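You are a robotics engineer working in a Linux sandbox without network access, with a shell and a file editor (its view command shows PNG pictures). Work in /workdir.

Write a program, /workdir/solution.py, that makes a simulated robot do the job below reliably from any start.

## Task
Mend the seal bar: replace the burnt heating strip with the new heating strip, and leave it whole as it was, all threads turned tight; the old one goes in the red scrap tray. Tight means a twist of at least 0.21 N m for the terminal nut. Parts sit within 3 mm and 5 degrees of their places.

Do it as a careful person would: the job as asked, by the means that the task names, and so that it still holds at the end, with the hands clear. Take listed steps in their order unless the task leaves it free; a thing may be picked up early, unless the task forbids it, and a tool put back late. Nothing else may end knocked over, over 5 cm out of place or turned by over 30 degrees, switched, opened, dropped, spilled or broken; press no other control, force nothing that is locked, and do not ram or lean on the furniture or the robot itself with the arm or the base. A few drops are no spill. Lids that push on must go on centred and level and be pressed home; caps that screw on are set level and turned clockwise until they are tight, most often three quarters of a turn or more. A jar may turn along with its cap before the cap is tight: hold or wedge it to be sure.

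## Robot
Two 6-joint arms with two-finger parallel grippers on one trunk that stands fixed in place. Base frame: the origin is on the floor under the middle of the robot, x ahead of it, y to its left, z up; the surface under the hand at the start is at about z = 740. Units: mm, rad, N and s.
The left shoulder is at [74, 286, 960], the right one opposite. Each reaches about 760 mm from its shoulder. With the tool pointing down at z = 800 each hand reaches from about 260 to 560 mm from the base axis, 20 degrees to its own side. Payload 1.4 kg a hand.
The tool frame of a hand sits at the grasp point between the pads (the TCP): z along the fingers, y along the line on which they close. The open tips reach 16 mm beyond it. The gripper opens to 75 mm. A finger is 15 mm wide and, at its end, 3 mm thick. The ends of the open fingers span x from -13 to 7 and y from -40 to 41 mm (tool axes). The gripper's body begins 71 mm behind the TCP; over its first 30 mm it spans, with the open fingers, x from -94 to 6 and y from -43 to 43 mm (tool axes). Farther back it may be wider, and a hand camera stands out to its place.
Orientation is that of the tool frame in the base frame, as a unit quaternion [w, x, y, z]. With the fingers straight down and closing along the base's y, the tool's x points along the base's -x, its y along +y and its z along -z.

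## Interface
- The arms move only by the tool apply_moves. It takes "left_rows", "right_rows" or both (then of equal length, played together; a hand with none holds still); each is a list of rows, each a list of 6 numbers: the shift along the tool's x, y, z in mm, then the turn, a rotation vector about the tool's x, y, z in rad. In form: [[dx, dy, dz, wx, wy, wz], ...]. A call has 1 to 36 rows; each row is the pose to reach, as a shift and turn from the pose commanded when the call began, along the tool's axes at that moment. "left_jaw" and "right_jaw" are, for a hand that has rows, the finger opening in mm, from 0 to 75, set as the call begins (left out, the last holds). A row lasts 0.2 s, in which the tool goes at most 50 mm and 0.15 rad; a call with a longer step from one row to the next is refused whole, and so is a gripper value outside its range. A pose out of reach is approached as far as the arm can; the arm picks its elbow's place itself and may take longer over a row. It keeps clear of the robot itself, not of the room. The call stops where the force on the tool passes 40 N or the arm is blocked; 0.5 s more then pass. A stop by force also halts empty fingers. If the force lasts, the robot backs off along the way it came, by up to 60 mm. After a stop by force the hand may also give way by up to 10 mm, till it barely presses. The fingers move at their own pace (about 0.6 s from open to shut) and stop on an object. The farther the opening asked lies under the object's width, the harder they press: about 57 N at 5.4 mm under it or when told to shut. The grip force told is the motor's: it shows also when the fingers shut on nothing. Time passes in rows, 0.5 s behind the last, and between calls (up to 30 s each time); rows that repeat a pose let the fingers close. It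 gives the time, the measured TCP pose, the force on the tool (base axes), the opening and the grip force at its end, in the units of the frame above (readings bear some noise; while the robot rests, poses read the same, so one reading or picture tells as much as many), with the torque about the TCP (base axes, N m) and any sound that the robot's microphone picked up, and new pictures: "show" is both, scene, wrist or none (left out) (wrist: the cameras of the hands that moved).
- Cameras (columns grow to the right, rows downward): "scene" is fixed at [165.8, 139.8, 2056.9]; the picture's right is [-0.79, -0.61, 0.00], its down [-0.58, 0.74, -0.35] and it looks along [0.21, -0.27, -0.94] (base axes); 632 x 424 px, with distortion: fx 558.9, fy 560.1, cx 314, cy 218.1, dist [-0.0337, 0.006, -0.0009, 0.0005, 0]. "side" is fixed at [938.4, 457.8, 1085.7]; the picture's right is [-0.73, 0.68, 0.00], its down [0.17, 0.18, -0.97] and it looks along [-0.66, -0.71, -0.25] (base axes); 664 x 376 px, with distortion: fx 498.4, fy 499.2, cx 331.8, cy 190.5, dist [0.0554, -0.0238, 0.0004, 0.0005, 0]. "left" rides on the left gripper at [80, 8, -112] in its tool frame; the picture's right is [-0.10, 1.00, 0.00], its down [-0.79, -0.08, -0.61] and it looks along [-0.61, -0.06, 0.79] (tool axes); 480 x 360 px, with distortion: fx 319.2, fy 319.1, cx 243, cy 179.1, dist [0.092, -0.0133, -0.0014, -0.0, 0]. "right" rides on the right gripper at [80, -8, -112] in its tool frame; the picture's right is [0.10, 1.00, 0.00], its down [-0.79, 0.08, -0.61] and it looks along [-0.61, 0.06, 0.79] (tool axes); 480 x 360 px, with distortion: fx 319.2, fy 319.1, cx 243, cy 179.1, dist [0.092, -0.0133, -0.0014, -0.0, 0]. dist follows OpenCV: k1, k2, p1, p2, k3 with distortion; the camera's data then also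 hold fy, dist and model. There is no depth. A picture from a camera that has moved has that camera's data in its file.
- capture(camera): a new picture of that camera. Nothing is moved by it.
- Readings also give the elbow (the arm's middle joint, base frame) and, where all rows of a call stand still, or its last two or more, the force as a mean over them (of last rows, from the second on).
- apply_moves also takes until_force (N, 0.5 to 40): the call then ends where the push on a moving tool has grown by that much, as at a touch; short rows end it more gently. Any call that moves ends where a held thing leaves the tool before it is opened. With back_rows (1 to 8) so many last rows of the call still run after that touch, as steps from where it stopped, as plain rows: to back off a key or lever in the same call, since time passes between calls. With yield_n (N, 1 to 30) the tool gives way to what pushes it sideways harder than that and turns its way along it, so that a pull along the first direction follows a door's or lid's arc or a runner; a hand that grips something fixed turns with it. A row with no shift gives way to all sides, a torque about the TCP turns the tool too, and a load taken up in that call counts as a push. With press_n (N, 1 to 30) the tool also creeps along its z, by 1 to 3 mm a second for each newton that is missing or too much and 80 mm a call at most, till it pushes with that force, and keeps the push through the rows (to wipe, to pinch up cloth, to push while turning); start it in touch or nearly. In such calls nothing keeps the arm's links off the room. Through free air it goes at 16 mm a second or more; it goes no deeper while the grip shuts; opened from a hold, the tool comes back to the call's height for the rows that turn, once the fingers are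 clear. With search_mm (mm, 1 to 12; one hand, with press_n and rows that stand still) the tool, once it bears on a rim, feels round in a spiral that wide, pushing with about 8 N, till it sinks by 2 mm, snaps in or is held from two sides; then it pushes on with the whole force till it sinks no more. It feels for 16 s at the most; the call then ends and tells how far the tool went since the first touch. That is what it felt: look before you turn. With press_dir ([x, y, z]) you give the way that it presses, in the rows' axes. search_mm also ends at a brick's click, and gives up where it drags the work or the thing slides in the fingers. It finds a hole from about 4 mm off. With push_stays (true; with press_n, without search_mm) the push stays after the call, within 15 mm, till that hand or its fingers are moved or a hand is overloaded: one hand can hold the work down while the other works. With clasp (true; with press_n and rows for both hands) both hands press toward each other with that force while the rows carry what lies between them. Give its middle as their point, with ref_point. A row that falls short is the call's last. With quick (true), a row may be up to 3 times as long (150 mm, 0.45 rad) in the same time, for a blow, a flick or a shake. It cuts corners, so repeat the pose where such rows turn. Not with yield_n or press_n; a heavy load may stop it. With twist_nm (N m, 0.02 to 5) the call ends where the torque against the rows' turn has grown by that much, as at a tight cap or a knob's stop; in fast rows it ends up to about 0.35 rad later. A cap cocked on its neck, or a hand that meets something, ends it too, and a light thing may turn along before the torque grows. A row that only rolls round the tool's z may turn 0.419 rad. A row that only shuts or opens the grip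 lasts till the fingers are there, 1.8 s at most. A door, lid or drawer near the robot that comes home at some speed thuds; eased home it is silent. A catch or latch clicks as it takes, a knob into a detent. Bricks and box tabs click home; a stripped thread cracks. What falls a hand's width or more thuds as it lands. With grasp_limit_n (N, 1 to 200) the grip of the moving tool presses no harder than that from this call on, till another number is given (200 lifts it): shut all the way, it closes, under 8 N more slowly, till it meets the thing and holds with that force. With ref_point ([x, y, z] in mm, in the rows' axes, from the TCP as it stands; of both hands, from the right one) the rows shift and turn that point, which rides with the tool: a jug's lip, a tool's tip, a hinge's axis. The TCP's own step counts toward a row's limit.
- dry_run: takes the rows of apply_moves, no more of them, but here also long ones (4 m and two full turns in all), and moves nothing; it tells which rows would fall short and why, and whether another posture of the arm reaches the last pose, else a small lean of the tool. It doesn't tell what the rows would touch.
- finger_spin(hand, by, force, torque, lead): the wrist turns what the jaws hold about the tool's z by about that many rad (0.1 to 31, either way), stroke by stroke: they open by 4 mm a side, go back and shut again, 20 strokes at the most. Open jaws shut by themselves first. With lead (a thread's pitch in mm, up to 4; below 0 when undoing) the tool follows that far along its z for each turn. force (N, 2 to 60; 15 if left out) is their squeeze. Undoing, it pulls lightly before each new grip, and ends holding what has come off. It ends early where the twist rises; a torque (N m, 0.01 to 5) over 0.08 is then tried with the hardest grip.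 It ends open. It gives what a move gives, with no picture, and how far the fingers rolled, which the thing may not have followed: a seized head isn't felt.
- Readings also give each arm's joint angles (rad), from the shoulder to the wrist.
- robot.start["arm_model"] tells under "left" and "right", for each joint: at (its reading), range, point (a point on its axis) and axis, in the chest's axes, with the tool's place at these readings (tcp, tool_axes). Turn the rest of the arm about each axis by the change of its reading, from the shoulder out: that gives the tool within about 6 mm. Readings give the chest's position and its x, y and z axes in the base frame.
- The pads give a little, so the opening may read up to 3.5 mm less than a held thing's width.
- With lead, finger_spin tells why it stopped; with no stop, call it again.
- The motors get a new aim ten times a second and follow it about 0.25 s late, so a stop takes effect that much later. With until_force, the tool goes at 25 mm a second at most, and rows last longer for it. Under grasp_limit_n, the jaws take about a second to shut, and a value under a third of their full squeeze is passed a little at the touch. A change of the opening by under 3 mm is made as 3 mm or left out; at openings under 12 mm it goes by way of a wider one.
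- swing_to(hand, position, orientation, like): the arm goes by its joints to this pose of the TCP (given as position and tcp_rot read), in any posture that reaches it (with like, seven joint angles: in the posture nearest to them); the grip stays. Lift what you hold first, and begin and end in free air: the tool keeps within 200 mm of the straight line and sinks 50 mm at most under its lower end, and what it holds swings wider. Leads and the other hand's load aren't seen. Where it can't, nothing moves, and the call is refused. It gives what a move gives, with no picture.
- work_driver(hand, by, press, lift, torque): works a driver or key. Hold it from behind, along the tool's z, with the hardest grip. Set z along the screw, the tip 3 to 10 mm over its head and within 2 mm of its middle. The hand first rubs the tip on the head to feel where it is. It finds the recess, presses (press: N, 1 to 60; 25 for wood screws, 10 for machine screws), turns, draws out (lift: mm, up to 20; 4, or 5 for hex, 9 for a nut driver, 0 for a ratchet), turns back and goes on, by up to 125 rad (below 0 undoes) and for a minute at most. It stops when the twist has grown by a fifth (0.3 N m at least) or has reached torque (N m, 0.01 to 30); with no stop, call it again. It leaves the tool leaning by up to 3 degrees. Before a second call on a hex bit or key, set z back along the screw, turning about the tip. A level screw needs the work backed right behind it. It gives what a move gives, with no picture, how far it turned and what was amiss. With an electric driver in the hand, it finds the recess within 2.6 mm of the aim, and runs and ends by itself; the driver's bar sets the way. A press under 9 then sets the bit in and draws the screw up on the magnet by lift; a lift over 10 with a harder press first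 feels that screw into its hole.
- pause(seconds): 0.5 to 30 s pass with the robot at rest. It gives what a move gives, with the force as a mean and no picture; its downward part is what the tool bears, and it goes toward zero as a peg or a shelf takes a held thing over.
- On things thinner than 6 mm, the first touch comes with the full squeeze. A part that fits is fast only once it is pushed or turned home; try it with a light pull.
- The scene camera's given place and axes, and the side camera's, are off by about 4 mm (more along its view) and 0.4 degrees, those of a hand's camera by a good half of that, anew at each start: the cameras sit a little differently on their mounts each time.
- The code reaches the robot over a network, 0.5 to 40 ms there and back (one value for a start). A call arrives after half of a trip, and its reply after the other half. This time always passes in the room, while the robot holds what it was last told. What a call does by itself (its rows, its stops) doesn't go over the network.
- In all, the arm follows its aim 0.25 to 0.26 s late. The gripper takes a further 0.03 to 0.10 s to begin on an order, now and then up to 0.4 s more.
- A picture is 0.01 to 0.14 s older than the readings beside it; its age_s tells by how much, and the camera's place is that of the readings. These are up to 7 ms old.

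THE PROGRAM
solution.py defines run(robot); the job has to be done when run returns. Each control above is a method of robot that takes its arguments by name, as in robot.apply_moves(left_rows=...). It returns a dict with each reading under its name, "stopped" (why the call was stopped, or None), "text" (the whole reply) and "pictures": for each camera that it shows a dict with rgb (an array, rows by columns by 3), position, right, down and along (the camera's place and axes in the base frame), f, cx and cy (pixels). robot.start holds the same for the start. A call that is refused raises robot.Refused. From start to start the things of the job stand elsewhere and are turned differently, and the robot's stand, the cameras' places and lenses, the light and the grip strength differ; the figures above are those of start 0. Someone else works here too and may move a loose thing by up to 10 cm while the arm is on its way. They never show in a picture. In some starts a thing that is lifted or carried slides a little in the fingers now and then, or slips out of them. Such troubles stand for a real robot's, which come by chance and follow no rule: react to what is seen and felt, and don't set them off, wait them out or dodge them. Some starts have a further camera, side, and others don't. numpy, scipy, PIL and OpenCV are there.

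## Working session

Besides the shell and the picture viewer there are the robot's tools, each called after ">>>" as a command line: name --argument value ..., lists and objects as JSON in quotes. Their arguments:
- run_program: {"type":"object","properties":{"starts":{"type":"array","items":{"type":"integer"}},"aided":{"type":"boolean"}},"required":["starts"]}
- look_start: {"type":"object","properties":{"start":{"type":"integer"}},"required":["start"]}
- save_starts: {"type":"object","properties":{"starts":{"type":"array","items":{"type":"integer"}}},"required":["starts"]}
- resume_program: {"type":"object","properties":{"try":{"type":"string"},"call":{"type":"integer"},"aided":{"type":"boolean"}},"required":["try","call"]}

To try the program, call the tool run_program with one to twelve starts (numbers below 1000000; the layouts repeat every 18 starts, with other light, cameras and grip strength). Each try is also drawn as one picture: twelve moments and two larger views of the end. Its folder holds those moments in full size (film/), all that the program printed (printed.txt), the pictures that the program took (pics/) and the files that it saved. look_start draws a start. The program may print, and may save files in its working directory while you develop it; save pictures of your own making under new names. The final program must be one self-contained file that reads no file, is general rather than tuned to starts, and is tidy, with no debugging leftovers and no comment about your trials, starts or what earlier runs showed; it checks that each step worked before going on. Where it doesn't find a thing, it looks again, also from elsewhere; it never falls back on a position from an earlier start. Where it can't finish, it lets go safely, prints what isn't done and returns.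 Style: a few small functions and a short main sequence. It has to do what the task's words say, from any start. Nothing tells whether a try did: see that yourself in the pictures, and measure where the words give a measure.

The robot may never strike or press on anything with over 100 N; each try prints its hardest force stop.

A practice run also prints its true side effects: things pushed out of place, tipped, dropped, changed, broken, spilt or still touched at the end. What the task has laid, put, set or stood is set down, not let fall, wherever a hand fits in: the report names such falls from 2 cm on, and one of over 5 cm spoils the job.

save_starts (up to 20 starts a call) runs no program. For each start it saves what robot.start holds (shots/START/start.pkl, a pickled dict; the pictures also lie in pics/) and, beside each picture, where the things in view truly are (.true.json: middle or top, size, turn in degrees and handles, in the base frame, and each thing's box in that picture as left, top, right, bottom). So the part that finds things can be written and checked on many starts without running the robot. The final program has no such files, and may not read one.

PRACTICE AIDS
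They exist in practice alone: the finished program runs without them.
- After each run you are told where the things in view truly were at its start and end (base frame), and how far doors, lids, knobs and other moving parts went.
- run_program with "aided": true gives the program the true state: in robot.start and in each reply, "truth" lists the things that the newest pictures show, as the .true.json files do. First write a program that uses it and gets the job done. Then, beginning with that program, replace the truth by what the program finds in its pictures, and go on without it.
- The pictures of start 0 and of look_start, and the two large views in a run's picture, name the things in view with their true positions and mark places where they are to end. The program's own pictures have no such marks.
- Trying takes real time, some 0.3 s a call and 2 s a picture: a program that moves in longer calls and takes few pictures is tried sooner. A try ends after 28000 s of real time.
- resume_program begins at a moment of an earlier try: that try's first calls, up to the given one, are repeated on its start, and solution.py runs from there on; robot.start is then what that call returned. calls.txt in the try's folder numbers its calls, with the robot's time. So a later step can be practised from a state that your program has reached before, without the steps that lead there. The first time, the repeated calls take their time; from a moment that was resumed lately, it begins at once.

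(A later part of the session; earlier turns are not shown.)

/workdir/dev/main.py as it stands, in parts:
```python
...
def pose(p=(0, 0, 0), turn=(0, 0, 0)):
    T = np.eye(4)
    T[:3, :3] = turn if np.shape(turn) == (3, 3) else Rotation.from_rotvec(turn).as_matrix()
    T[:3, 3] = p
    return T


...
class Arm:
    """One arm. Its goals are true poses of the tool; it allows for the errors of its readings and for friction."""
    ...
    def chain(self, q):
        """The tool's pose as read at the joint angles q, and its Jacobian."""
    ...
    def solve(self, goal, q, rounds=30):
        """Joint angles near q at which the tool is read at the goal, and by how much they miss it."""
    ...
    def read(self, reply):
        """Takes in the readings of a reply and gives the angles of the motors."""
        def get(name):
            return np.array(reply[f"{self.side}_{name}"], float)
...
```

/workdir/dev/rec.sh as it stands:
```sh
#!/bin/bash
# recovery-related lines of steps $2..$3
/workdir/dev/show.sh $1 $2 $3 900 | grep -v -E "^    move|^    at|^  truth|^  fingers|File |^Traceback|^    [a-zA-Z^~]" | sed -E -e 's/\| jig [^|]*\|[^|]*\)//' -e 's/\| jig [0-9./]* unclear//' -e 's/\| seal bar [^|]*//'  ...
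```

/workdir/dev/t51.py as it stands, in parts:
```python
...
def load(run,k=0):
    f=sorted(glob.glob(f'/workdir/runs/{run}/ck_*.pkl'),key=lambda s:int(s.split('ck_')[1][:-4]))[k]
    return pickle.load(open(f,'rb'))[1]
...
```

```bash
cd /workdir; cat dev/dbg.py; cat dev/rec2.sh; cat dev/show.sh; cat dev/ed.py; cat dev/t51.py | head -30
```

```text
"dev wrapper: logging, overlays, checkpoints"
import sys,time,pickle,traceback
sys.path.insert(0,'/workdir/dev')
import main
from main import *
np.set_printoptions(suppress=True,precision=1,linewidth=220)
deg=np.radians
def overlay(view, movers, others=(), k=2, gain=0.7):
    o = Outline(view, list(movers), list(others))
    im = cv2.resize((255 * (view.rgb[..., ::-1] / 255) ** gain).astype(np.uint8), None, fx=k, fy=k, interpolation=cv2.INTER_CUBIC)
    if len(o.P):
        off, found = o.measure(2.5)
        for p, d, f in zip(view.pixels(o.xy), off, found):
            cv2.circle(im, tuple(np.round(((p + .5) * k - .5) * 8).astype(int)), 8, (255, 0, 0) if f > .4 and abs(d) < 1 else (0, 0, 255), -1, cv2.LINE_AA, 3)
    return im
def six(v): return '(%.1f %.1f %.1f|%.1f %.1f %.1f)'%(*v[:3],*np.degrees(v[3:]))
def yaw_of(T): return np.degrees(np.arctan2(T[1,0],T[0,0]))
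class Logged:
    def __init__(s, robot):
        s.robot, s.start, s.Refused, s.log, s.n = robot, robot.start, robot.Refused, [dict(call='start', r=robot.start,n=0)], 0
    def __getattr__(s, name):
        if name.startswith('__'): raise AttributeError(name)
        def f(**kw):
            r = getattr(s.robot, name)(**kw); s.n += 1
            s.log.append(dict(call=name, kw=kw, r=r, n=s.n))
            odd=[k for k in r if ' ' in k and not k.startswith(('left_','right_','chest','stops so far')) and 'joints allow' not in k]
            if r.get('stopped') or odd: say('  !!',s.n,(r.get('stopped') or '').split(';')[0],[(k,r[k]) for k in odd if not k.startswith('stopped')][:4])
            return r
        return f
    def __reduce__(s): return (type(None), ())
    def truths(s,*names):
        r=[l['r'] for l in s.log if 'truth' in l['r'] and l['r'].get('pictures')]
        return [(t['name'][:9],t.get('centre'),t.get('yaw'),t.get('tilt')) for t in r[-1]['truth'] if 'centre' in t and any(n in t['name'] for n in names)] if r else ''
OUT=None;R=None;last={};FITS=[]
SOLIDS={'jig':'JIG','seal bar':'BAR','scrap tray':'TRAY','strip rest':'REST','new strip':'NEW_STRIP','burnt strip':'OLD_STRIP','cover':'COVER','end clamp':'CLAMP','terminal nut':'NUT','palm':'PALM'}
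def slim(p): return (p.name+('' if p.name!='finger' else '+' if p.solids[0].corners[:,1].max()>1 else '-'),p.place.copy())
def fat(name,place): return Part(name,main.FINGERS[1 if name[-1]=='+' else -1] if name.startswith('finger') else getattr(main,SOLIDS[name]),place)
def records(run):
    log={l['n']:l['r'] for l in pickle.load(open(f'/workdir/runs/{run}/log.pkl','rb'))}
    for f in pickle.load(open(f'/workdir/runs/{run}/fits.pkl','rb')):
        r=log[f['n']];f=dict(f)
        if not r.get('pictures'): continue
        f['view']=View(list(r['pictures'].values())[0],f['place']);f['truth']=r.get('truth');f['camera']=list(r['pictures'])[0]
        f['movers']=[fat(*p) for p in f['movers']];f['others']=[fat(*p) for p in f['others']];yield f
def say(*a):
    print(*a,file=OUT,flush=True)
def patch(cls,name):
    def deco(f):
        old=getattr(cls,name)
        setattr(cls,name,lambda *a,**k:f(old,*a,**k))
    return deco
@patch(main,'fit')
def _(old,view,movers,*a,**k):
    r=old(view,movers,*a,**k);last.setdefault('fits',[]).append((movers[0].name,r[1]))
    FITS.append(dict(n=R.n if R else 0,place=view.place.copy(),movers=[slim(p) for p in movers],others=[slim(p) for p in a[0]],args=a[1:],kw=k,result=r));return r
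@patch(main,'search')
def _(old,view,movers,*a):
    rs=list(old(view,movers,*a));say('  search',movers[0].name,' | '.join('%.2f %s %.1f'%(w,(m@movers[0].place)[:3,3],yaw_of(m@movers[0].place)) for w,m in rs));return rs
@patch(main,'likely_places')
def _(old,view,movers,odds,backdrop=None):
    rs=list(old(view,movers,odds,backdrop))
    if backdrop: say('  changes',R.n,movers[0].name,' | '.join('%.2f %s %.0f'%(w,P[:2,3],yaw_of(P)) for w,P in rs))
    return rs
@patch(Arm,'orient')
def _(old,A,*a):
    T=A.where();n=len(last.setdefault('fits',[]));r=old(A,*a)
    if any(f[1] for f in last['fits'][n:]): last['line']+=' | jig '+'/'.join('%.2f'%f[1] for f in last['fits'][n:])+(' arm'+six(gap(A.where(),T)) if r else ' unclear')
    return r
@patch(Arm,'sight')
def _(old,A,movers,others,doubt,*a):
    T=A.where();m=old(A,movers,others,doubt,*a);sh=last['fits'][-1][1];P=movers[0].place
    if sh: last['line']+=' | %s %.2f'%(movers[0].name[:9],sh)+('' if m is None else ' %.1f %.1f %.1f %.1f°'%(*gap(m@P,P)[:3],np.degrees(gap(m@P,P)[5]))+(' pitch %.1f'%np.degrees((m@P)[2,0]) if abs((m@P)[2,0])>1e-3 else ''))
    return m
@patch(Arm,'sight_load')
def _(old,A,others):
    F=flat(z=12);H=A.gripped;n=len(last['fits']);alone=last.get('line') is None
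    if alone: last['line']=''
    try: old(A,others)
    finally:
        last['line']+=' | load '+'/'.join('%.2f'%f[1] for f in last['fits'][n:])+six(gap(inv(F)@A.hold@inv(H)@F,np.eye(4)))
        if alone: say('  held',R.n,last['line']);last['line']=None;cv2.imwrite(f'ov_{R.n:03d}.jpg',overlay(A.view,[A.load],A.hand()))
@patch(Bench,'check_far_end')
def _(old,B,part):
    try: return old(B,part)
    finally:
        fs=[f for f in FITS[-2:] if f['movers'][0][0]==part.name]
        say('  far end',' | '.join('%.2f %s'%(f['result'][1],carry(inv(part.place)@f['result'][0]@part.place,(part.tail,0,0))-(part.tail,0,0)) for f in fs))
@patch(Arm,'picture')
def _(old,A):
    m=A.mount;old(A);last['view']=v=A.view
    if not A.errors.errors: say('  fingers %.2f'%last['fits'][-1][1],six(gap(A.mount,m)))
    return v
@patch(Bench,'look')
def _(old,B,A,*t,**k):
    last['line']=''
    try: return old(B,A,*t,**k)
    finally:
        if A.load:
            P=inv(B.bar.place)@A.load.place;e={'new strip':-158,'cover':-144}.get(A.load.name,0)
            if abs(P[1,3])<10: last['line']+=' at %s'%carry(P,(e,0,0))+(' far %s'%carry(P,(-e,0,0)) if e else '')
        say('  look',R.n,last['line']+'');last['line']=None;cv2.imwrite(f'ov_{R.n:03d}.jpg',overlay(last['view'],B.parts,A.hand()))
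@patch(Arm,'move')
def _(old,A,*g,**k):
    try: return old(A,*g,**k)
    finally:
        r=R.log[-1]['r']
        if VERBOSE and k.get('pace')!=4 and (k.get('pace',35)<8 or len(g)>2 or not g or VERBOSE>1) and A.side+'_opening' in r:
            say('    move',R.n,A.side[0],six(gap(A.where(),g[-1])) if g else '','F',np.array(r[A.side+'_ft_force']),'M %.2f jaw %.1f'%(A.twist,A.opening))
@patch(Bench,'plan')
def _(old,B,part,places):
    t=time.time();A,grip,turn,k=r=old(B,part,places);P=places[k]
    say('  plan %.1fs'%(time.time()-t),A.side,'lean %.0f'%np.degrees(np.arccos(-grip[2,2])),'grip',grip[:3,3],'to',P[:3,3],'%.0f'%yaw_of(P));return r
@patch(Bench,'face')
def _(old,B,nut,way):
    A,g=r=old(B,nut,way);say('  face',A.side,'lean %.0f'%np.degrees(np.arccos(-g[0][2,2])),len(g));return r
VERBOSE=1
def _mishap(self,*a):
    Exception.__init__(self,*a);say('  MISHAP',R.n,*a,'<'.join(f.name for f in traceback.extract_stack()[-2:-9:-1] if f.filename.endswith('main.py')))
Mishap.__init__=_mishap
@patch(Bench,'offset')
def _(old,B,part,seat):
    P=inv(B.bar.place@seat)@part.place;say('    at',old(B,part,seat),carry(P,(part.tail,0,0)) if part.tail else '');return old(B,part,seat)
def lie(P): return '%s yaw %.0f z-axis %s'%(P[:3,3],yaw_of(P),np.round(P[:3,2]*100).astype(int))
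@patch(Bench,'pin')
def _(old,B,A,part,*a):
    if last.get('line') is not None:
        n0=len(FITS)
        try: return old(B,A,part,*a)
        finally: del FITS[n0:-1]
    last['line']='';n0=len(FITS);t=time.time()
    try: return old(B,A,part,*a)
    finally:
        best={}
        for f in FITS[n0:-1]:
            P=f['movers'][0][1];k=(*np.round(P[2,:3],1).tolist(),);best[k]=max(best.get(k,0),f['result'][1])
        if len(FITS)>n0+10: del FITS[n0:-1]
        say('  pin',R.n,'%.0fs'%(time.time()-t),last['line'],lie(part.place),'astray'*int(part.astray),{k:round(float(v),2) for k,v in best.items()},R.truths(part.name[:3] if part.tail>150 else part.name[-4:]));last['line']=None
        cv2.imwrite(f'ov_{R.n:03d}.jpg',overlay(A.view,B.parts,A.hand()))
@patch(Bench,'take')
def _(old,B,A,part,grip):
    if part.fallen() and not part.tail:
        G=part.refuge[0].place@part.refuge[1];say('  tumble',A.side,'lean %.0f -> %.0f'%tuple(np.degrees(np.arcsin((P@grip)[2,0]*-1)) for P in (part.place,G)),'to',lie(G))
    return old(B,A,part,grip)
def go(robot,resume=None,until=None,extra=None,back=0,drops=(),carried=0.25):
    global OUT,R,DICE
    DICE=np.random.default_rng(int(robot.start['pictures']['scene']['rgb'].sum())+len(drops))
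    OUT=open('dbg.txt','w');R=robot=Logged(robot);first=0
    try:
        if resume:
            R.n=resume[1];first,B=pickle.load(open('/workdir/runs/%s/ck_%d.pkl'%resume,'rb'));B.robot=R;first-=back
            for A in B.arms:
                A.robot=R
                if 'tucked' in A.__dict__: A.aside=0 if A.__dict__.pop('tucked') else None
            F=Bench(type('X',(),dict(start=pickle.load(open('/workdir/shots/0/start.pkl','rb')))))
            def allparts(b): return [b.jig,b.bar,b.tray,b.rest,b.new,b.old,b.cover,*b.clamps,*b.nuts]
            for p,f in zip(allparts(B),allparts(F)): p.__dict__.update({k:v for k,v in f.__dict__.items() if k!='place' and (k not in ('lay','refuge','lost','astray') or k not in p.__dict__)})
            for o,f in [(B,F),*zip(B.arms,F.arms)]: o.__dict__.update({k:v for k,v in f.__dict__.items() if k not in o.__dict__})
        else: B=Bench(R)
        steps=steps_of(B)
        for k in range(first,until or len(steps)):
            name,step,*parts=steps[k];say('STEP',k,name,'n=%d t=%.0f'%(R.n,R.log[-1]['r'].get('t',0)))
            last['drop']=k in drops and ('carry' if DICE.random()<carried else 'rise')
            B.persist(step,*parts)
            say('  truth',R.truths('heating','cover','end clamp','terminal'))
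            for A in B.arms: A.view=None
            pickle.dump((k+1,B),open(f'ck_{R.n}.pkl','wb'))
        if extra: extra(B)
        else: B.withdraw()
        say('DONE')
    except Exception as e:
        say(traceback.format_exc());print('FAILED',repr(e))
    finally:
        pickle.dump(R.log,open('log.pkl','wb'));pickle.dump(FITS,open('fits.pkl','wb'))
TRACE=0
def trace(A,what):
    if TRACE:
        r=R.capture(camera=A.side);cv2.imwrite(f'tr_{R.n:03d}.jpg',r['pictures'][A.side]['rgb'][...,::-1])
        say('    trace',R.n,what,'tip z %.1f'%carry(A.where(),(0,0,14.7))[2],R.truths('end clamp','terminal'))
@patch(Bench,'stroke')
def _(old,B,A,*a,**k):
    r=old(B,A,*a,**k);trace(A,'stroke');return r
@patch(Bench,'swing_back')
def _(old,B,A,*a,**k):
    r=old(B,A,*a,**k);trace(A,'back');return r
@patch(Bench,'creep')
def _(old,B,A,*a,**k):
    r=old(B,A,*a,**k)
    if r: trace(A,'crept')
    return r

def touch(B):
    "how deep are the fingertips truly"
    nut=B.nuts[0]
    for A in B.arms:
        for lean in deg([0,30]):
            H=B.heights()
            c=[(A.strain(T,H)+min(abs(norm(s[:2,3]-e[:2])-80)+abs(gap(s,flat(yaw=np.arctan2(*(e-s[:3,3])[1::-1])))[5])*60 for e in carry(B.bar.place,[(-140,0,0),(140,0,0)]))/20,T) for s in B.spots(nut) if norm(s[:2,3]-B.bar.place[:2,3])<260 for T in [s@pinch((0,0,0),0,lean)]]
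            cost,T=min(c,key=lambda x:x[0])
            if cost>4: continue
            B.use(A,T[:3,3]);A.goto(up(T,110),jaw=30);B.look(A);A.goto(up(T,25));B.look(A)
            zs=[]
            for z in (8,6,4,2,0,-2,-4,-6):
                A.move(up(T,z),pace=2);zs.append(carry(A.where(),(-1.2+6.1*lean,0,14.7))[2]-TABLE)
            B.look(A)
            say('TOUCH',A.side,'lean %.0f'%np.degrees(lean),np.array(zs),'seen',np.array([min(p.corners()[:,2]) for p in A.hand()[:2]])-TABLE,'F',R.log[-2]['r'][A.side+'_ft_force'])
            A.rise()
    B.withdraw()

def drop(A):
    last['drop']=None;P=A.load.place
    for jaw in (A.opening+3.5,0): A.read(R.apply_moves(**{A.side+'_rows':[[0]*6],A.side+'_jaw':float(jaw)}))
    R.pause(seconds=2);R.capture(camera='scene')
    say('  DROP',A.load.name,'at',P[:3,3],'->',R.truths(A.load.name[:3] if A.load.tail>150 else A.load.name[-4:]));raise Mishap('dropped')
@patch(Arm,'rise')
def _(old,A,**k):
    if A.load and last.get('drop')=='rise':
        A.move(up(A.where(),DICE.uniform(28,50)),pace=7);drop(A)
    return old(A,**k)
@patch(Arm,'goto')
def _(old,A,*g,**k):
    if A.load and last.get('drop')=='carry':
        path=A.track(g,20);A.send(A.led(path[:int(DICE.uniform(0,1)*len(path))+1]));drop(A)
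    return old(A,*g,**k)
#!/bin/bash
/workdir/dev/rec.sh $1 $2 $3 900 | grep -v -E "^ look|^ plan|^ !!" | sed -E -e 's/\| (terminal|end clamp|cover|new strip|burnt str) ([0-9.]+) [^[]*\[/\2 [/' -e 's/; the commanded pose is now the measured one//' | cut -c1-${4:-220}
#!/bin/bash
# compact view of a dbg.txt: drops the routine nut strokes
f=/workdir/runs/$1/dbg.txt
awk -v from=${2:-0} -v to=${3:-99} '/^STEP/{k=$2; nut=($0~/unscrew|tighten/); c=0} {if(k<from||k>to)next} /^    move/{if(nut){c++; buf[c%6]=$0; if(c<=3)print; next}} {if(nut&&c>3){for(i=(c-5>4?c-5:4);i<=c;i++)print buf[i%6]; c=0} print}' $f | cut -c1-${4:-250}
"tiny editing helpers for main.py"
s=open('/workdir/dev/main.py').read()
def sub(old,new,count=1):
    global s
    assert s.count(old)>=1,old
    s=s.replace(old,new,count)
def between(a,b,new):
    global s
    i=s.index(a);j=s.index(b,i) if b else len(s)
    s=s[:i]+new+s[j:]
def save(): open('/workdir/dev/main.py','w').write(s)
import sys,pickle,time,glob
sys.path.insert(0,'/workdir/dev')
import dbg,main
from dbg import *
import importlib.util
np.set_printoptions(precision=2)
def load(run,k=0):
    f=sorted(glob.glob(f'/workdir/runs/{run}/ck_*.pkl'),key=lambda s:int(s.split('ck_')[1][:-4]))[k]
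    return pickle.load(open(f,'rb'))[1]
if __name__=='__main__':
    dbg.OUT=sys.stdout
    B=load('040_start114')
    H=B.heights();nut=B.nuts[0]
    for off in (0,10,16,22,28,34):
        for A in B.arms:
            A.errors=Errors()
            q=np.array([.45,1.3,.6,.85,1.5,0])*[1 if A.side=='right' else -1,1,1,1,1,1]
            A.errors.learn(A.state(q),np.r_[-off*.9,-off*.44,0,0,0,0],np.eye(6)*1e-6)
        t=time.time()
        A,g=B.sweep(nut,1);print(off,A.side,len(g),np.degrees(np.arccos(-g[0][2,2])),np.array([A.effort(pose(nut.place[:3,3])@x,H) for x in g]),time.time()-t)
        nut.place=pose(nut.place[:3,3])
```

```bash
cd /workdir; awk '/^STEP/{k=$2} /MISHAP/{print k,$0}' runs/042_start0/dbg.txt | cut -c1-200 | head -30; awk '/^STEP/{k=$2} k==1||k==3' runs/042_start0/dbg.txt | grep -n -E "STEP|MISHAP|face" | cut -c1-150
```

```text
1   MISHAP 50 stopped in row 9 (right hand): the held thing left the tool; the commanded pose is now the measured one move<stroke<unscrew
1   MISHAP 64 stopped in row 12 (right hand): the held thing left the tool; the commanded pose is now the measured one move<stroke<unscrew
1   MISHAP 81 stopped in row 12 (right hand): the held thing left the tool; the commanded pose is now the measured one move<stroke<unscrew
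1   MISHAP 93 stopped in row 8 (right hand): the held thing left the tool; the commanded pose is now the measured one move<stroke<unscrew
6   MISHAP 249 dropped take<transfer
6   MISHAP 253 the end clamp is not seen at its place pin<look<approach
6   MISHAP 283 the end clamp is not seen at its place pin<examine<let_go<put<tumble
7   MISHAP 319 dropped take<transfer
8   MISHAP 349 dropped take<transfer
9   MISHAP 382 dropped take<transfer
10   MISHAP 426 dropped take<transfer
11   MISHAP 470 dropped take<transfer
12   MISHAP 501 neither arm can move the end clamp plan<transfer<refit<persist
12   MISHAP 502 neither arm can move the end clamp plan<transfer<refit<persist
12   MISHAP 504 neither arm can move the end clamp plan<transfer<refit<persist
12   MISHAP 505 neither arm can move the end clamp plan<transfer<refit<persist
12   MISHAP 506 neither arm can move the end clamp plan<transfer<refit<persist
12   MISHAP 507 neither arm can move the end clamp plan<transfer<refit<persist
12   MISHAP 507 giving up after 6 attempts persist
1:STEP 1 unscrew a nut n=3 t=0
9:  face right lean 30 19
45:  MISHAP 50 stopped in row 9 (right hand): the held thing left the tool; the commanded pose is now the measured one move<stroke<unscrew
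53:  face right lean 38 19
57:  MISHAP 64 stopped in row 12 (right hand): the held thing left the tool; the commanded pose is now the measured one move<stroke<unscrew
67:  face right lean 38 19
71:  MISHAP 81 stopped in row 12 (right hand): the held thing left the tool; the commanded pose is now the measured one move<stroke<unscrew
79:  face right lean 38 19
81:  MISHAP 93 stopped in row 8 (right hand): the held thing left the tool; the commanded pose is now the measured one move<stroke<unscrew
89:  face right lean 45 19
127:STEP 3 unscrew a nut n=157 t=0
133:  face right lean 0 19
```

```bash
cd /workdir; awk '/^STEP/{k=$2} k==1' runs/042_start0/dbg.txt | sed -n '1,12p;38,58p;82,94p;120,127p' | cut -c1-220
```

```text
STEP 1 unscrew a nut n=3 t=0
  fingers 0.93 (-0.6 1.0 -1.7|-0.0 -0.0 -0.0)
  look 6  | jig 0.70/0.71/0.78 arm(-7.3 -3.5 1.8|0.0 0.1 3.1) | seal bar 0.70 -0.8 0.8 0.0 0.2°
  look 8  | jig 0.76/0.71 arm(0.3 -3.6 -4.9|-0.1 0.2 -0.1) | seal bar 0.74 -0.3 1.3 0.0 0.3° | terminal  0.86 0.1 0.3 -0.9 0.0°
  look 10  | jig 0.62/0.70/0.72 arm(-1.9 0.5 -2.0|-0.6 -0.2 -0.3) | seal bar 0.57 0.3 -0.1 0.0 -0.0° | terminal  0.87 0.3 0.9 -1.7 0.0°
  look 12  | jig 0.83/0.72 arm(-0.3 -0.7 -0.6|-0.1 0.2 0.0) | seal bar 0.72 0.1 0.2 0.0 0.0° | terminal  0.86 0.5 -1.5 -0.8 0.0°
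  look 14  | jig 0.84/0.77 arm(-0.4 -0.2 -0.3|-0.0 -0.1 -0.1) | seal bar 0.62 0.5 0.0 0.0 0.1° | terminal  0.83 -0.1 -0.2 -1.5 -0.0°
    move 15 r (-1.8 -1.7 -4.8|-0.3 0.4 -0.1) F [-0.4  1.   1. ] M 0.00 jaw 45.1
  face right lean 30 19
    move 16 r (-1.0 1.1 -4.7|0.4 0.6 0.1) F [ 1.7  0.6 -2.3] M -0.08 jaw 26.8
    move 17 r (-1.6 -0.7 -2.5|-0.3 0.2 0.0) F [-9.  -5.4 -0.9] M 0.02 jaw 39.8
    move 18 r (-1.1 2.0 -2.4|0.8 0.6 -0.0) F [-11.4  -1.7  -0.5] M -0.05 jaw 26.4
    move 44 r (-0.9 1.3 -2.5|0.5 0.5 0.1) F [-0.3  1.3 -0.7] M -0.07 jaw 26.6
    move 45 r (-2.4 -0.0 -2.9|-0.2 0.3 0.3) F [-3.7 -1.8  0. ] M 0.06 jaw 39.6
    move 46 r (-1.3 0.4 -3.3|0.3 0.1 0.3) F [-9.3 -2.   0.6] M -0.03 jaw 26.6
    move 47 r (-1.4 0.3 -2.8|-0.3 0.5 -0.1) F [-7.2 -5.3  0.1] M 0.03 jaw 39.6
    move 48 r (-1.1 0.1 -2.0|0.2 0.3 0.2) F [-5.4  0.  -0.5] M -0.05 jaw 26.4
    move 49 r (-2.3 -0.3 -3.4|-0.3 0.6 0.2) F [-7.5 -4.4  0.1] M 0.02 jaw 40.5
  !! 50 stopped in row 9 (right hand): the held thing left the tool []
  MISHAP 50 stopped in row 9 (right hand): the held thing left the tool; the commanded pose is now the measured one move<stroke<unscrew
    move 50 r (1.8 7.8 8.2|1.9 -1.5 -78.5) F [0.7 1.3 1.9] M -0.06 jaw 0.0
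    move 51 r  F [1.4 1.4 0. ] M -0.04 jaw 44.7
  look 54  | jig 0.80/0.00 unclear | terminal  0.76 -0.8 0.7 -0.4 0.0°
  look 56  | jig 0.67/0.69/0.57 arm(0.7 -1.4 0.1|-0.0 -0.1 -0.1) | terminal  0.75 0.5 0.4 -1.0 0.0°
  look 58  | jig 0.77/0.71 arm(0.0 0.0 -0.5|-0.0 0.1 -0.0) | seal bar 0.76 -0.6 0.4 0.0 0.1° | terminal  0.81 0.3 -0.7 1.1 -0.0°
  look 60  | jig 0.83/0.70 arm(0.9 -1.8 0.4|-0.0 -0.1 -0.2) | seal bar 0.71 -0.5 0.4 0.0 0.1° | terminal  0.78 -0.1 0.1 -0.1 -0.0°
    move 61 r (-2.5 -0.3 -5.5|-0.4 0.9 0.3) F [-4.6 -4.3  0.1] M 0.01 jaw 44.7
  face right lean 38 19
    move 62 r (-0.2 -0.5 -1.6|0.0 -0.3 -0.1) F [-8.  -1.3 -0.5] M -0.05 jaw 26.2
    move 63 r (-0.9 0.2 -1.1|-0.0 0.2 0.1) F [-7.2 -5.  -0.2] M 0.03 jaw 40.3
  !! 64 stopped in row 12 (right hand): the held thing left the tool []
  MISHAP 64 stopped in row 12 (right hand): the held thing left the tool; the commanded pose is now the measured one move<stroke<unscrew
    move 64 r (2.5 7.8 8.3|2.2 -1.5 -59.3) F [-0.3  0.5 -0.1] M -0.02 jaw 0.0
    move 93 r (-1.2 5.7 8.9|1.3 -1.4 -88.7) F [-0.1  0.  -0.6] M -0.01 jaw 0.0
    move 94 r  F [-0.4  0.8 -0.3] M -0.01 jaw 44.7
  look 97  | jig 0.78/0.00 unclear | terminal  0.69 -0.2 -0.3 0.6 0.0°
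  look 99  | jig 0.57/0.61/0.00 unclear | terminal  0.73 -0.2 0.1 -0.8 0.0°
  look 101  | jig 0.84/0.70 arm(-0.3 0.6 -0.1|0.0 0.0 0.1) | terminal  0.78 0.4 -0.2 0.2 0.0°
  look 103  | jig 0.76/0.67 arm(0.5 -1.1 0.5|0.0 -0.0 -0.1) | seal bar 0.55 -0.1 0.1 0.0 0.0° | terminal  0.71 0.1 0.0 0.3 0.0°
    move 104 r (-0.7 -0.9 0.2|-0.0 0.2 -0.2) F [-1.4 -0.7  1.3] M 0.00 jaw 44.7
  face right lean 45 19
    move 105 r (-0.4 0.5 -0.3|0.2 0.1 0.3) F [-8.6 -1.   1.5] M -0.02 jaw 26.2
    move 106 r (-0.3 1.0 -1.2|0.2 -0.1 0.2) F [-4.9 -5.5 -0.1] M 0.03 jaw 40.3
    move 107 r (-0.3 0.2 -1.0|0.1 0.1 0.1) F [-0.4 -0.4  0.1] M 0.00 jaw 26.6
    move 108 r (-0.9 0.2 -1.2|0.1 0.0 0.1) F [-6.4 -6.1 -0.2] M 0.05 jaw 39.6
    move 109 r (-0.1 0.2 -1.1|0.1 0.0 0.3) F [-7.8  1.4 -0.2] M -0.01 jaw 26.4
    move 135 r (-0.6 -0.3 -0.4|0.0 -0.2 0.2) F [-7.6  0.   1.7] M -0.04 jaw 26.2
    move 136 r (-0.9 0.3 -0.6|-0.0 0.1 -0.0) F [-6.6 -6.2 -0.1] M 0.06 jaw 40.0
    move 137 r (-0.5 0.8 -0.3|0.4 -0.0 0.2) F [-2.  -1.   1.3] M 0.00 jaw 26.8
    move 138 r (-0.3 1.0 -1.2|0.0 -0.2 0.2) F [-7.4 -5.9  0.2] M 0.07 jaw 39.8
    move 139 r (-0.4 -0.6 -0.6|-0.1 -0.2 -0.0) F [-6.5 -0.3 -0.4] M -0.01 jaw 26.4
  look 141  | jig 0.70/0.73/0.69 arm(-0.9 1.1 -0.1|0.0 0.0 0.1) | terminal  0.61 -1.0 0.3 1.0 0.0°
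  truth [('new heati', [526.0, -239.0, 756.0], -132.0, 0), ('non-stick', [439.0, -206.0, 775.0], -135.0, 0), ('end clamp', [545.0, -99.0, 787.0], -137.0, 0), ('end clamp', [333.0, -313.0, 787.0], 45.0, 0), ('terminal ', 
```

```bash
cd /workdir; cat > dev/t54.py <<'E'
import pickle,sys,numpy as np
np.set_printoptions(suppress=True,precision=3,linewidth=200)
log={l['n']:l for l in pickle.load(open(f'/workdir/runs/{sys.argv[1]}/log.pkl','rb'))}
for n in map(int,sys.argv[3:]):
    l=log[n];r=l['r'];s=sys.argv[2]
    print(n,l['call'],'t',r.get('t'),r.get(s+'_position'),r.get(s+'_joint angles'),r.get(s+'_ft_force'),r.get(s+'_opening'),r.get(s+'_grasp_force'),len(l['kw'].get(s+'_rows',[])))
    if r.get('stopped'): print(r['text'][:700])
E
python3 dev/t54.py 042_start0 right 46 47 48 49 50 51 61 62 63 64 65 | cut -c1-260 | grep -v -E "^(left|right|chest)"
```

```text
46 apply_moves t 213.1 [549.5, -101.8, 819.9] [0.3, 1.124, 0.0, 0.745, 1.136, 1.065, -1.199] [-9.3, -2.0, 0.6] 26.6 57.1 19
47 apply_moves t 218.0 [551.8, -95.0, 821.0] [0.475, 1.133, 0.0, 0.721, 1.154, 2.072, 1.299] [-7.2, -5.3, 0.1] 39.6 0.0 20
48 apply_moves t 222.7 [549.6, -101.9, 821.5] [0.3, 1.134, 0.0, 0.719, 1.159, 1.065, -1.199] [-5.4, 0.0, -0.5] 26.4 56.1 19
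49 apply_moves t 227.5 [550.9, -95.6, 820.4] [0.473, 1.121, 0.0, 0.749, 1.136, 2.066, 1.292] [-7.5, -4.4, 0.1] 40.5 0.1 20
50 apply_moves t 229.9 [559.0, -96.1, 831.3] [0.401, 0.824, 0.0, 1.307, 0.475, 1.669, 0.213] [0.7, 1.3, 1.9] 0.0 38.9 19
t: 229.9
ches
51 apply_moves t 230.9 [560.0, -95.2, 832.0] [0.403, 0.824, 0.0, 1.307, 0.468, 1.67, 0.213] [1.4, 1.4, 0.0] 44.7 0.0 1
61 apply_moves t 247.7 [548.2, -93.2, 818.2] [0.524, 1.073, 0.0, 0.881, 1.037, 2.208, 1.325] [-4.6, -4.3, 0.1] 44.7 0.0 3
62 apply_moves t 252.3 [548.3, -101.7, 821.2] [0.26, 1.051, 0.0, 0.913, 1.005, 0.935, -1.206] [-8.0, -1.3, -0.5] 26.2 57.3 19
63 apply_moves t 257.2 [549.7, -92.3, 823.0] [0.522, 1.063, 0.0, 0.881, 1.033, 2.208, 1.326] [-7.2, -5.0, -0.2] 40.3 0.1 20
64 apply_moves t 260.9 [557.0, -94.1, 830.9] [0.365, 0.726, 0.0, 1.55, 0.185, 1.459, -0.086] [-0.3, 0.5, -0.1] 0.0 41.3 19
t: 260.9
ches
65 apply_moves t 262.0 [556.8, -93.8, 830.8] [0.367, 0.726, 0.0, 1.55, 0.185, 1.459, -0.086] [0.5, -1.0, 1.8] 45.3 0.0 1
```

```bash
cd /workdir; ls runs/042_start0 | head -20; for d in runs/03[3-9]_* runs/04*; do f=$d/dbg.txt; [ -f $f ] && grep -H "left the tool.*stroke" $f | cut -c1-140; done
```

```text
calls.txt
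ck_141.pkl
ck_157.pkl
ck_204.pkl
ck_220.pkl
ck_237.pkl
ck_3.pkl
ck_307.pkl
ck_337.pkl
ck_370.pkl
ck_415.pkl
ck_459.pkl
ck_501.pkl
dbg.txt
film
film.png
fits.pkl
log.pkl
ov_006.jpg
ov_008.jpg
runs/042_start0/dbg.txt:  MISHAP 50 stopped in row 9 (right hand): the held thing left the tool; the commanded pose is now the measured one 
runs/042_start0/dbg.txt:  MISHAP 64 stopped in row 12 (right hand): the held thing left the tool; the commanded pose is now the measured one
runs/042_start0/dbg.txt:  MISHAP 81 stopped in row 12 (right hand): the held thing left the tool; the commanded pose is now the measured one
runs/042_start0/dbg.txt:  MISHAP 93 stopped in row 8 (right hand): the held thing left the tool; the commanded pose is now the measured one 
```

```bash
cd /workdir; for d in runs/03[5-8]_* runs/04*; do f=$d/dbg.txt; [ -f $f ] && echo "$(basename $d) $(grep -B1 '^  face' $f | grep -v '^--' | sed -E -e 's/.*move [0-9]+ . \(([^|]*)\|.*/[\1]/' -e 's/  face (.)[a-z]* lean ([0-9]+).*/\1\2/' | head -10 | tr '\n' ' ')"; done | cut -c1-170; grep -o "load [0-9./]*([^)]*)" runs/042_start0/dbg.txt | head -30 | tr '\n' ' '
```

```text
035_start56 [0.9 3.2 2.7] r22 
036_start62 
036_start65 
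036_start67 
036_start68 
037_start51 [-0.0 0.9 3.0] r45 [1.0 -0.3 -1.1] r0 [-0.7 0.3 -1.1] r45 [-0.4 -0.6 1.1] r0 
037_start62 [-1.3 -0.5 -3.9] l38 [-1.1 -0.4 -0.6] r0 [1.0 -1.8 5.3] l38 [0.2 0.1 -0.3] r0 
037_start65 [0.4 0.2 -2.5] l38 [-0.5 -0.4 -0.1] r0 
037_start66 [-0.6 -0.8 -1.2] r12 [-0.2 0.5 -0.0] l12 [-0.0 -1.2 -0.4] r12 [-0.5 -0.1 -0.8] r12 [0.2 0.2 -0.7] r12 
037_start67 [-0.9 -2.2 -3.6] r38 [0.7 0.0 -0.3] r0 [0.3 -1.2 -2.3] r38 [0.6 -0.3 -0.3] r0 
037_start68 [-0.3 -0.4 -4.3] l38 [0.3 -0.5 0.2] r0 [-1.6 1.8 -7.3] l38 [-0.6 -0.2 -1.3] l38 [-2.0 0.3 -3.7] l38 
037_start70 [-0.6 -0.9 -0.4] r12 [-0.3 1.0 0.4] r0 [-0.8 0.0 -1.6] r12 [0.2 -0.9 1.1] r12 [-0.4 -1.2 0.2] r12 
037_start72 [0.2 -0.3 -1.7] r30 [0.5 0.1 0.6] r0 [-0.2 0.7 -0.6] r30 [1.3 -0.4 0.4] r0 
037_start75 [0.0 0.3 -0.3] r12 [-0.7 -0.5 -0.4] r0 [-1.0 -0.4 0.0] r12 [0.4 -0.5 -0.2] r0 
037_start77 [0.5 0.2 0.4] r0 [-0.4 0.1 -0.9] l0 [-1.1 -1.1 -1.7] r0 [0.6 -0.2 -0.5] l0 
037_start78 [-3.2 -2.7 -6.3] r45 [1.1 0.6 1.5] r0 [-1.1 -1.3 -3.1] r45 [1.1 1.0 -1.1] r0 
037_start82 [-1.0 -0.3 -0.8] r0 [-0.3 -0.1 0.5] l0 [-0.5 -0.5 -1.4] r0 [-0.3 0.8 -0.8] l0 
038_start0 [-0.3 -0.2 -1.6] r30 [-1.0 0.2 -0.1] r0 
038_start1 [-2.3 0.9 -3.6] l38 [-0.9 0.2 -0.3] r0 
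038_start10 [0.1 0.1 -1.6] r0 [-0.9 0.3 0.0] l0 
038_start12 [-1.0 -0.2 -0.2] r12 [0.0 -0.2 -0.1] l22 
038_start2 [-0.9 -1.0 -2.2] r22 [0.1 -0.0 0.0] r0 
038_start3 [-1.0 -1.5 -1.9] r12 [-0.7 1.1 0.3] r0 
038_start5 [-2.1 -0.0 -1.3] r0 [-0.8 0.4 -0.5] l0 
038_start6 [-2.0 -1.3 -4.0] r45 [1.1 -0.3 1.1] r0 [0.4 0.1 1.4] r0 
040_start114 [0.4 0.2 -1.1] r45 
041_start0 [-0.7 -1.6 -3.2] r38 [-0.1 0.1 0.6] r0 
041_start1 [-0.7 -0.6 -1.2] l38 [-1.9 0.8 -1.2] r0 
041_start10 [0.6 0.1 -0.7] r0 [0.4 -1.0 0.6] l0 
041_start114 [-1.1 -1.5 -2.5] r45 [-0.1 0.6 -0.7] r0 
041_start12 [-1.3 -0.0 0.3] r12 [-0.7 0.2 0.0] l12 
041_start2 [-0.2 -0.5 -0.7] r22 [-0.7 -0.9 -0.0] r0 
041_start3 [-0.5 -1.4 -2.5] r12 
041_start5 [-1.4 -0.0 -0.2] r0 [-0.9 -0.5 -0.5] l0 
042_start0 [-1.8 -1.7 -4.8] r30 [-2.5 -0.3 -5.5] r38 [-2.8 -2.1 -4.1] r38 [-1.6 -0.8 -1.4] r38 [-0.7 -0.9 0.2] r45 
042_start1 [-0.5 -0.1 -0.8] l38 [0.0 -0.9 0.8] r0 
042_start10 [0.3 -0.0 -1.6] r0 [-0.7 1.8 -0.3] l0 [0.1 -0.2 -0.5] r0 [-0.0 1.3 -0.7] l0 
042_start12 [-1.1 -0.4 0.4] r12 [0.3 -0.2 0.0] l22 
042_start13 [-0.1 -1.3 -1.5] r38 [-0.6 0.5 -0.6] r0 [0.7 0.6 -1.3] r38 [-0.3 -0.1 0.2] r0 [-0.7 0.3 -0.8] r0 
042_start2 [0.4 -0.9 -1.0] r22 [-2.8 0.7 -0.5] r0 [-1.7 -0.4 -2.7] r22 [-0.4 -2.1 -0.9] r0 
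042_start3 [-0.3 -0.5 -1.8] r12 [0.1 1.4 0.5] r0 
042_start5 [-0.6 -0.4 -0.5] r0 [-0.6 -0.4 -0.6] l0 [-0.8 -1.1 -0.8] r0 [0.6 -0.3 -0.6] r0 [0.1 -1.0 -0.7] r0 
load 0.68(-0.8 0.1 -0.1|-0.1 -0.1 0.0) load 0.75(-0.6 0.1 -0.1|-0.0 -0.2 0.0) load 0.67(-0.1 0.2 0.0|0.0 -0.1 -0.0) load 0.65/0.73(-0.1 0.2 0.0|0.0 -0.1 -0.0) load 0.71(-0.2 0.0 0.1|-0.0 0.1 -0.0) load 0.84(-0.1 0.0 0.2|-0.0 0.4 -0.0) load 0.86(-1.5 -0.0 0.0|-0.0 0.3 0.0) load 0.83(-1.4 0.1 -0.0|0.0 0.1 -0.0) load 0.90(-2.0 0.0 -0.1|0.0 0.0 -0.0) load 0.90(-2.0 0.0 -0.0|0.0 0.1 -0.0) load 0.73(-0.5 0.1 0.2|-0.0 0.1 0.5) load 0.81(-0.5 0.1 0.2|0.1 0.2 0.5) load 0.88(-0.0 -0.1 0.2|0.0 -0.0 0.1) load 0.85(-0.0 0.0 0.2|0.0 -0.1 0.1) load 0.73(-0.6 0.1 0.1|0.1 0.1 0.1) load 0.68(-0.4 0.1 0.2|0.1 0.1 0.2) load 0.69(-0.4 0.0 0.1|0.1 0.1 0.1) load 0.73(-0.2 0.1 0.2|0.0 0.0 0.1) load 0.63/0.62(0.1 -0.1 0.3|-0.2 0.1 0.9) load 0.61/0.67(0.2 0.3 -0.1|-0.1 -0.1 0.1) load 0.68(0.1 -0.3 0.4|-0.1 0.1 0.9) load 0.63/0.79(-1.5 0.0 5.5|-0.1 0.1 0.0) load 0.88(0.0 0.1 0.2|0.0 0.2 0.0) load 0.70(0.0 0.1 -0.0|-0.0 -0.1 -0.0) load 0.86(0.0 0.1 0.2|0.0 0.1 -0.0) load 0.64/0.63(0.3 0.1 0.1|0.0 -0.1 -0.0) 
```

```bash
cd /workdir; cat > dev/t55.py <<'E'
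"extract (aims, readings) of all moves"
import sys,pickle,glob,os
sys.path.insert(0,'/workdir/dev')
from main import *
out={}
for d in sorted(glob.glob('runs/037_*')+glob.glob('runs/042_*')):
    log=pickle.load(open(d+'/log.pkl','rb'))
    R=type('X',(),dict(start=log[0]['r']))
    if 'arm_model' not in R.start: continue
    for side in ('left','right'):
        A=Arm(R,side,0);C=A.chain(A.aim)[0];rec=[]
        for l in log[1:]:
            rows=l.get('kw',{}).get(side+'_rows')
            if not rows: continue
            aims=[A.aim]
            for row in rows: aims.append(A.solve(C@pose(row[:3],row[3:]),aims[-1])[0])
            r=l['r'];q0=A.q;m=A.read(r);short=r['stopped'] or 'out of reach' in r['text']
            A.aim=m if short else aims[-1];C=A.chain(A.aim)[0]
            rec.append(dict(n=l['n'],aims=np.array(aims),q0=q0,q=A.q,m=m,short=bool(short),opening=A.opening,grasp=r[side+'_grasp_force'],reach=norm(A.chain(A.q)[0][:2,3]-A.points[0,:2]),J=A.chain(A.q)[1],z=A.chain(A.q)[0][2,3]))
        out[os.path.basename(d),side]=rec
pickle.dump(out,open('/tmp/moves.pkl','wb'))
E
time python3 dev/t55.py
cat > dev/t56.py <<'E'
import sys,pickle
sys.path.insert(0,'/workdir/dev')
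from main import *
np.set_printoptions(suppress=True,precision=2,linewidth=200)
out=pickle.load(open('/tmp/moves.pkl','rb'))
for key,rec in out.items():
    X=[];Y=[];ok=[]
    for r in rec:
        if r['short'] or r['grasp']>5 or r['opening']<28: continue
        slack=np.array([6.5, 3 + 0.025 * r['reach'], 7, 5, 5.7, 5.3]) * 1e-3
        q=r['q0'].copy()
        for a in r['aims']: q=np.clip(q,a-slack,a+slack)
        lead=r['aims'][-1]-q
        X.append(lead);Y.append(r['aims'][-1]-r['q']);ok.append((np.abs(lead)>0.99*slack)&(np.abs(q-r['q0'])>0.004))
    if len(X)<30: continue
    X,Y,ok=map(np.array,(X,Y,ok));S=[];Bs=[];E=[];E0=[]
    for j in range(6):
        M=np.c_[X[ok[:,j],j],np.ones(ok[:,j].sum())];y=Y[ok[:,j],j];c=np.linalg.lstsq(M,y,rcond=None)[0];S.append(c[0]);Bs.append(c[1]*1e3);E.append(np.std(y-M@c)*1e3);E0.append(np.std(y-M[:,0])*1e3)
    print(key[0],key[1][0],'s',np.array(S),'b',np.round(Bs[:4],1),'rms',np.round(E0[:4],1),np.round(E[:4],1))
E
python3 dev/t56.py
```

```text
037_start51 r s [1.18 0.88 0.98 1.01 1.01 0.57] b [-0.3 -5.7  2.8 -1.6] rms [ 3.4  8.5 15.2  9.4] [ 3.2  8.4 15.2  9.4]
037_start62 l s [1.02 0.76 0.7  0.85 1.17 0.98] b [-0.2 -0.3  3.4 -3.5] rms [ 1.8  6.3 13.1  8.5] [ 1.8  5.6 13.   8.4]
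037_start62 r s [0.72 0.96 1.04 1.21 0.98 1.38] b [-1.9 -3.5 -0.5  0.9] rms [5.8 4.  6.1 5.7] [5.5 4.  6.1 5.6]
037_start65 l s [1.16 0.8  1.79 2.18 0.54 0.82] b [ 2.4  1.9 -1.5  1.7] rms [ 2.5  6.7 10.2  8.5] [2.3 6.1 8.9 6.4]
037_start65 r s [0.78 0.86 0.88 0.74 0.4  1.01] b [-2.   1.6 -2.7 -0.2] rms [3.2 5.9 8.6 5.5] [3.  5.6 8.6 5.3]
037_start66 l s [1.06 0.87 0.67 0.91 0.63 0.64] b [-2.7  2.7 -1.   1.1] rms [3.4 5.5 9.3 6. ] [3.4 5.3 9.1 6. ]
037_start66 r s [0.84 0.9  0.58 0.74 0.76 0.89] b [-0.8 -3.   1.  -1.7] rms [2.7 4.4 7.3 5.6] [2.5 4.2 6.8 5.5]
037_start67 r s [1.25 0.98 1.03 1.08 0.62 0.57] b [ 0.7 -2.1  1.9 -2.3] rms [4.9 5.2 7.6 6.9] [4.7 5.2 7.6 6.9]
037_start68 l s [0.9  0.99 1.18 1.59 1.02 1.01] b [-0.8 -0.1 -6.2  4.5] rms [ 3.7  6.4 12.6  9.8] [ 3.7  6.4 12.6  9.4]
037_start68 r s [0.77 0.88 0.83 0.58 0.45 0.92] b [-3.9 -2.5 -1.4  2.3] rms [4.3 5.2 6.5 6.9] [4.  5.  6.4 6.6]
037_start70 r s [1.14 0.89 0.84 0.94 0.75 0.64] b [ 1.8 -4.5  2.8 -0.2] rms [2.7 4.9 7.6 5.8] [2.6 4.7 7.5 5.8]
037_start72 r s [1.08 1.14 1.28 1.11 0.76 0.56] b [ 0.2 -3.4 -0.4  1.1] rms [ 2.7  5.5 10.4  6.5] [ 2.7  5.2 10.2  6.5]
037_start75 r s [1.46 0.92 0.88 0.95 0.82 0.48] b [ 2.3 -5.3  1.4  1.5] rms [5.8 5.2 7.5 6.3] [5.  5.1 7.5 6.3]
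037_start77 l s [1.21 0.98 0.91 0.75 0.74 1.04] b [-2.6 -2.4 -0.4  1.2] rms [3.1 3.4 3.9 4.8] [2.8 3.4 3.9 4.7]
037_start77 r s [0.94 0.96 0.87 0.88 0.72 1.15] b [-0.4 -3.   2.2 -1.4] rms [3.8 4.8 6.7 4.8] [3.8 4.7 6.7 4.7]
037_start78 r s [0.98 1.05 1.28 1.37 0.95 1.27] b [ 0.2 -3.6  2.3 -1.8] rms [ 4.9  7.  13.8  9.4] [ 4.9  7.  13.7  9.2]
037_start82 l s [1.1  1.01 0.51 0.55 0.59 1.16] b [-0.2 -1.  -4.   0.4] rms [3.3 4.1 8.3 5.8] [3.2 4.1 7.6 5.4]
037_start82 r s [0.83 1.06 0.84 0.98 0.4  1.15] b [-1.5  2.1 -9.8  4.2] rms [ 4.2  7.  11.2  6.8] [ 4.1  6.9 11.1  6.8]
042_start0 r s [0.92 1.02 1.19 1.18 0.85 0.85] b [ 1.1 -1.1 -4.1 -1.3] rms [3.2 5.4 9.6 8. ] [3.1 5.4 9.5 8. ]
042_start1 l s [0.98 0.84 1.31 1.61 0.66 0.96] b [ 0.3  3.2 -6.9  2.3] rms [ 1.6  6.  11.   7.3] [ 1.6  5.7 10.9  6.8]
042_start1 r s [0.9  0.88 0.9  1.03 0.78 0.92] b [ 0.6  1.2 -4.6  1.4] rms [2.8 4.6 4.7 5.1] [2.7 4.4 4.6 5.1]
042_start10 l s [1.27 0.96 0.83 0.72 0.66 0.93] b [-4.7  3.9 -7.1  1.9] rms [ 6.   6.5 10.7  6.4] [ 5.8  6.5 10.7  6.3]
042_start10 r s [1.1  1.01 0.91 0.96 0.55 0.72] b [-1.2 -1.7 -1.4  1.6] rms [4.4 4.9 7.5 5.7] [4.4 4.9 7.4 5.7]
042_start12 l s [1.04 1.01 0.7  1.33 0.93 1.03] b [-1.4 -1.3 -2.5 -2.6] rms [3.1 6.  9.  8.1] [3.  6.  8.8 7.9]
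042_start12 r s [1.04 1.04 0.81 0.93 0.64 0.73] b [ 1.9 -3.  -2.   1.8] rms [3.1 4.5 7.9 6.9] [3.1 4.5 7.8 6.9]
042_start13 r s [1.12 0.84 0.9  0.85 0.85 0.68] b [ 1.1 -6.9  4.8 -1.5] rms [3.  5.7 9.4 7. ] [2.9 5.4 9.4 6.9]
042_start2 l s [0.98 0.96 0.81 0.6  0.54 0.4 ] b [-0.6 -1.1  0.3 -2.9] rms [1.8 3.4 5.1 6.3] [1.8 3.4 5.  5.9]
042_start2 r s [1.09 0.9  1.1  1.19 0.84 0.6 ] b [ 0.2  0.8 -5.   2.7] rms [4.5 6.5 8.7 6.4] [4.4 6.4 8.6 6.3]
042_start3 r s [0.98 0.93 0.86 1.24 0.87 0.93] b [-3.4 -4.6  2.2 -1.4] rms [3.1 5.3 6.7 7.8] [3.1 5.2 6.6 7.7]
042_start5 l s [0.89 0.96 0.8  0.91 0.85 1.22] b [-2.2 -0.4 -3.1  0.6] rms [3.  4.7 6.  4.5] [3.  4.7 5.8 4.5]
042_start5 r s [0.96 0.99 0.79 0.85 0.74 0.98] b [ 0.1 -0.  -1.2 -0.6] rms [4.5 5.5 7.3 5.1] [4.5 5.5 7.1 5. ]
real	0m56.526s
user	0m55.339s
sys	0m0.996s
```

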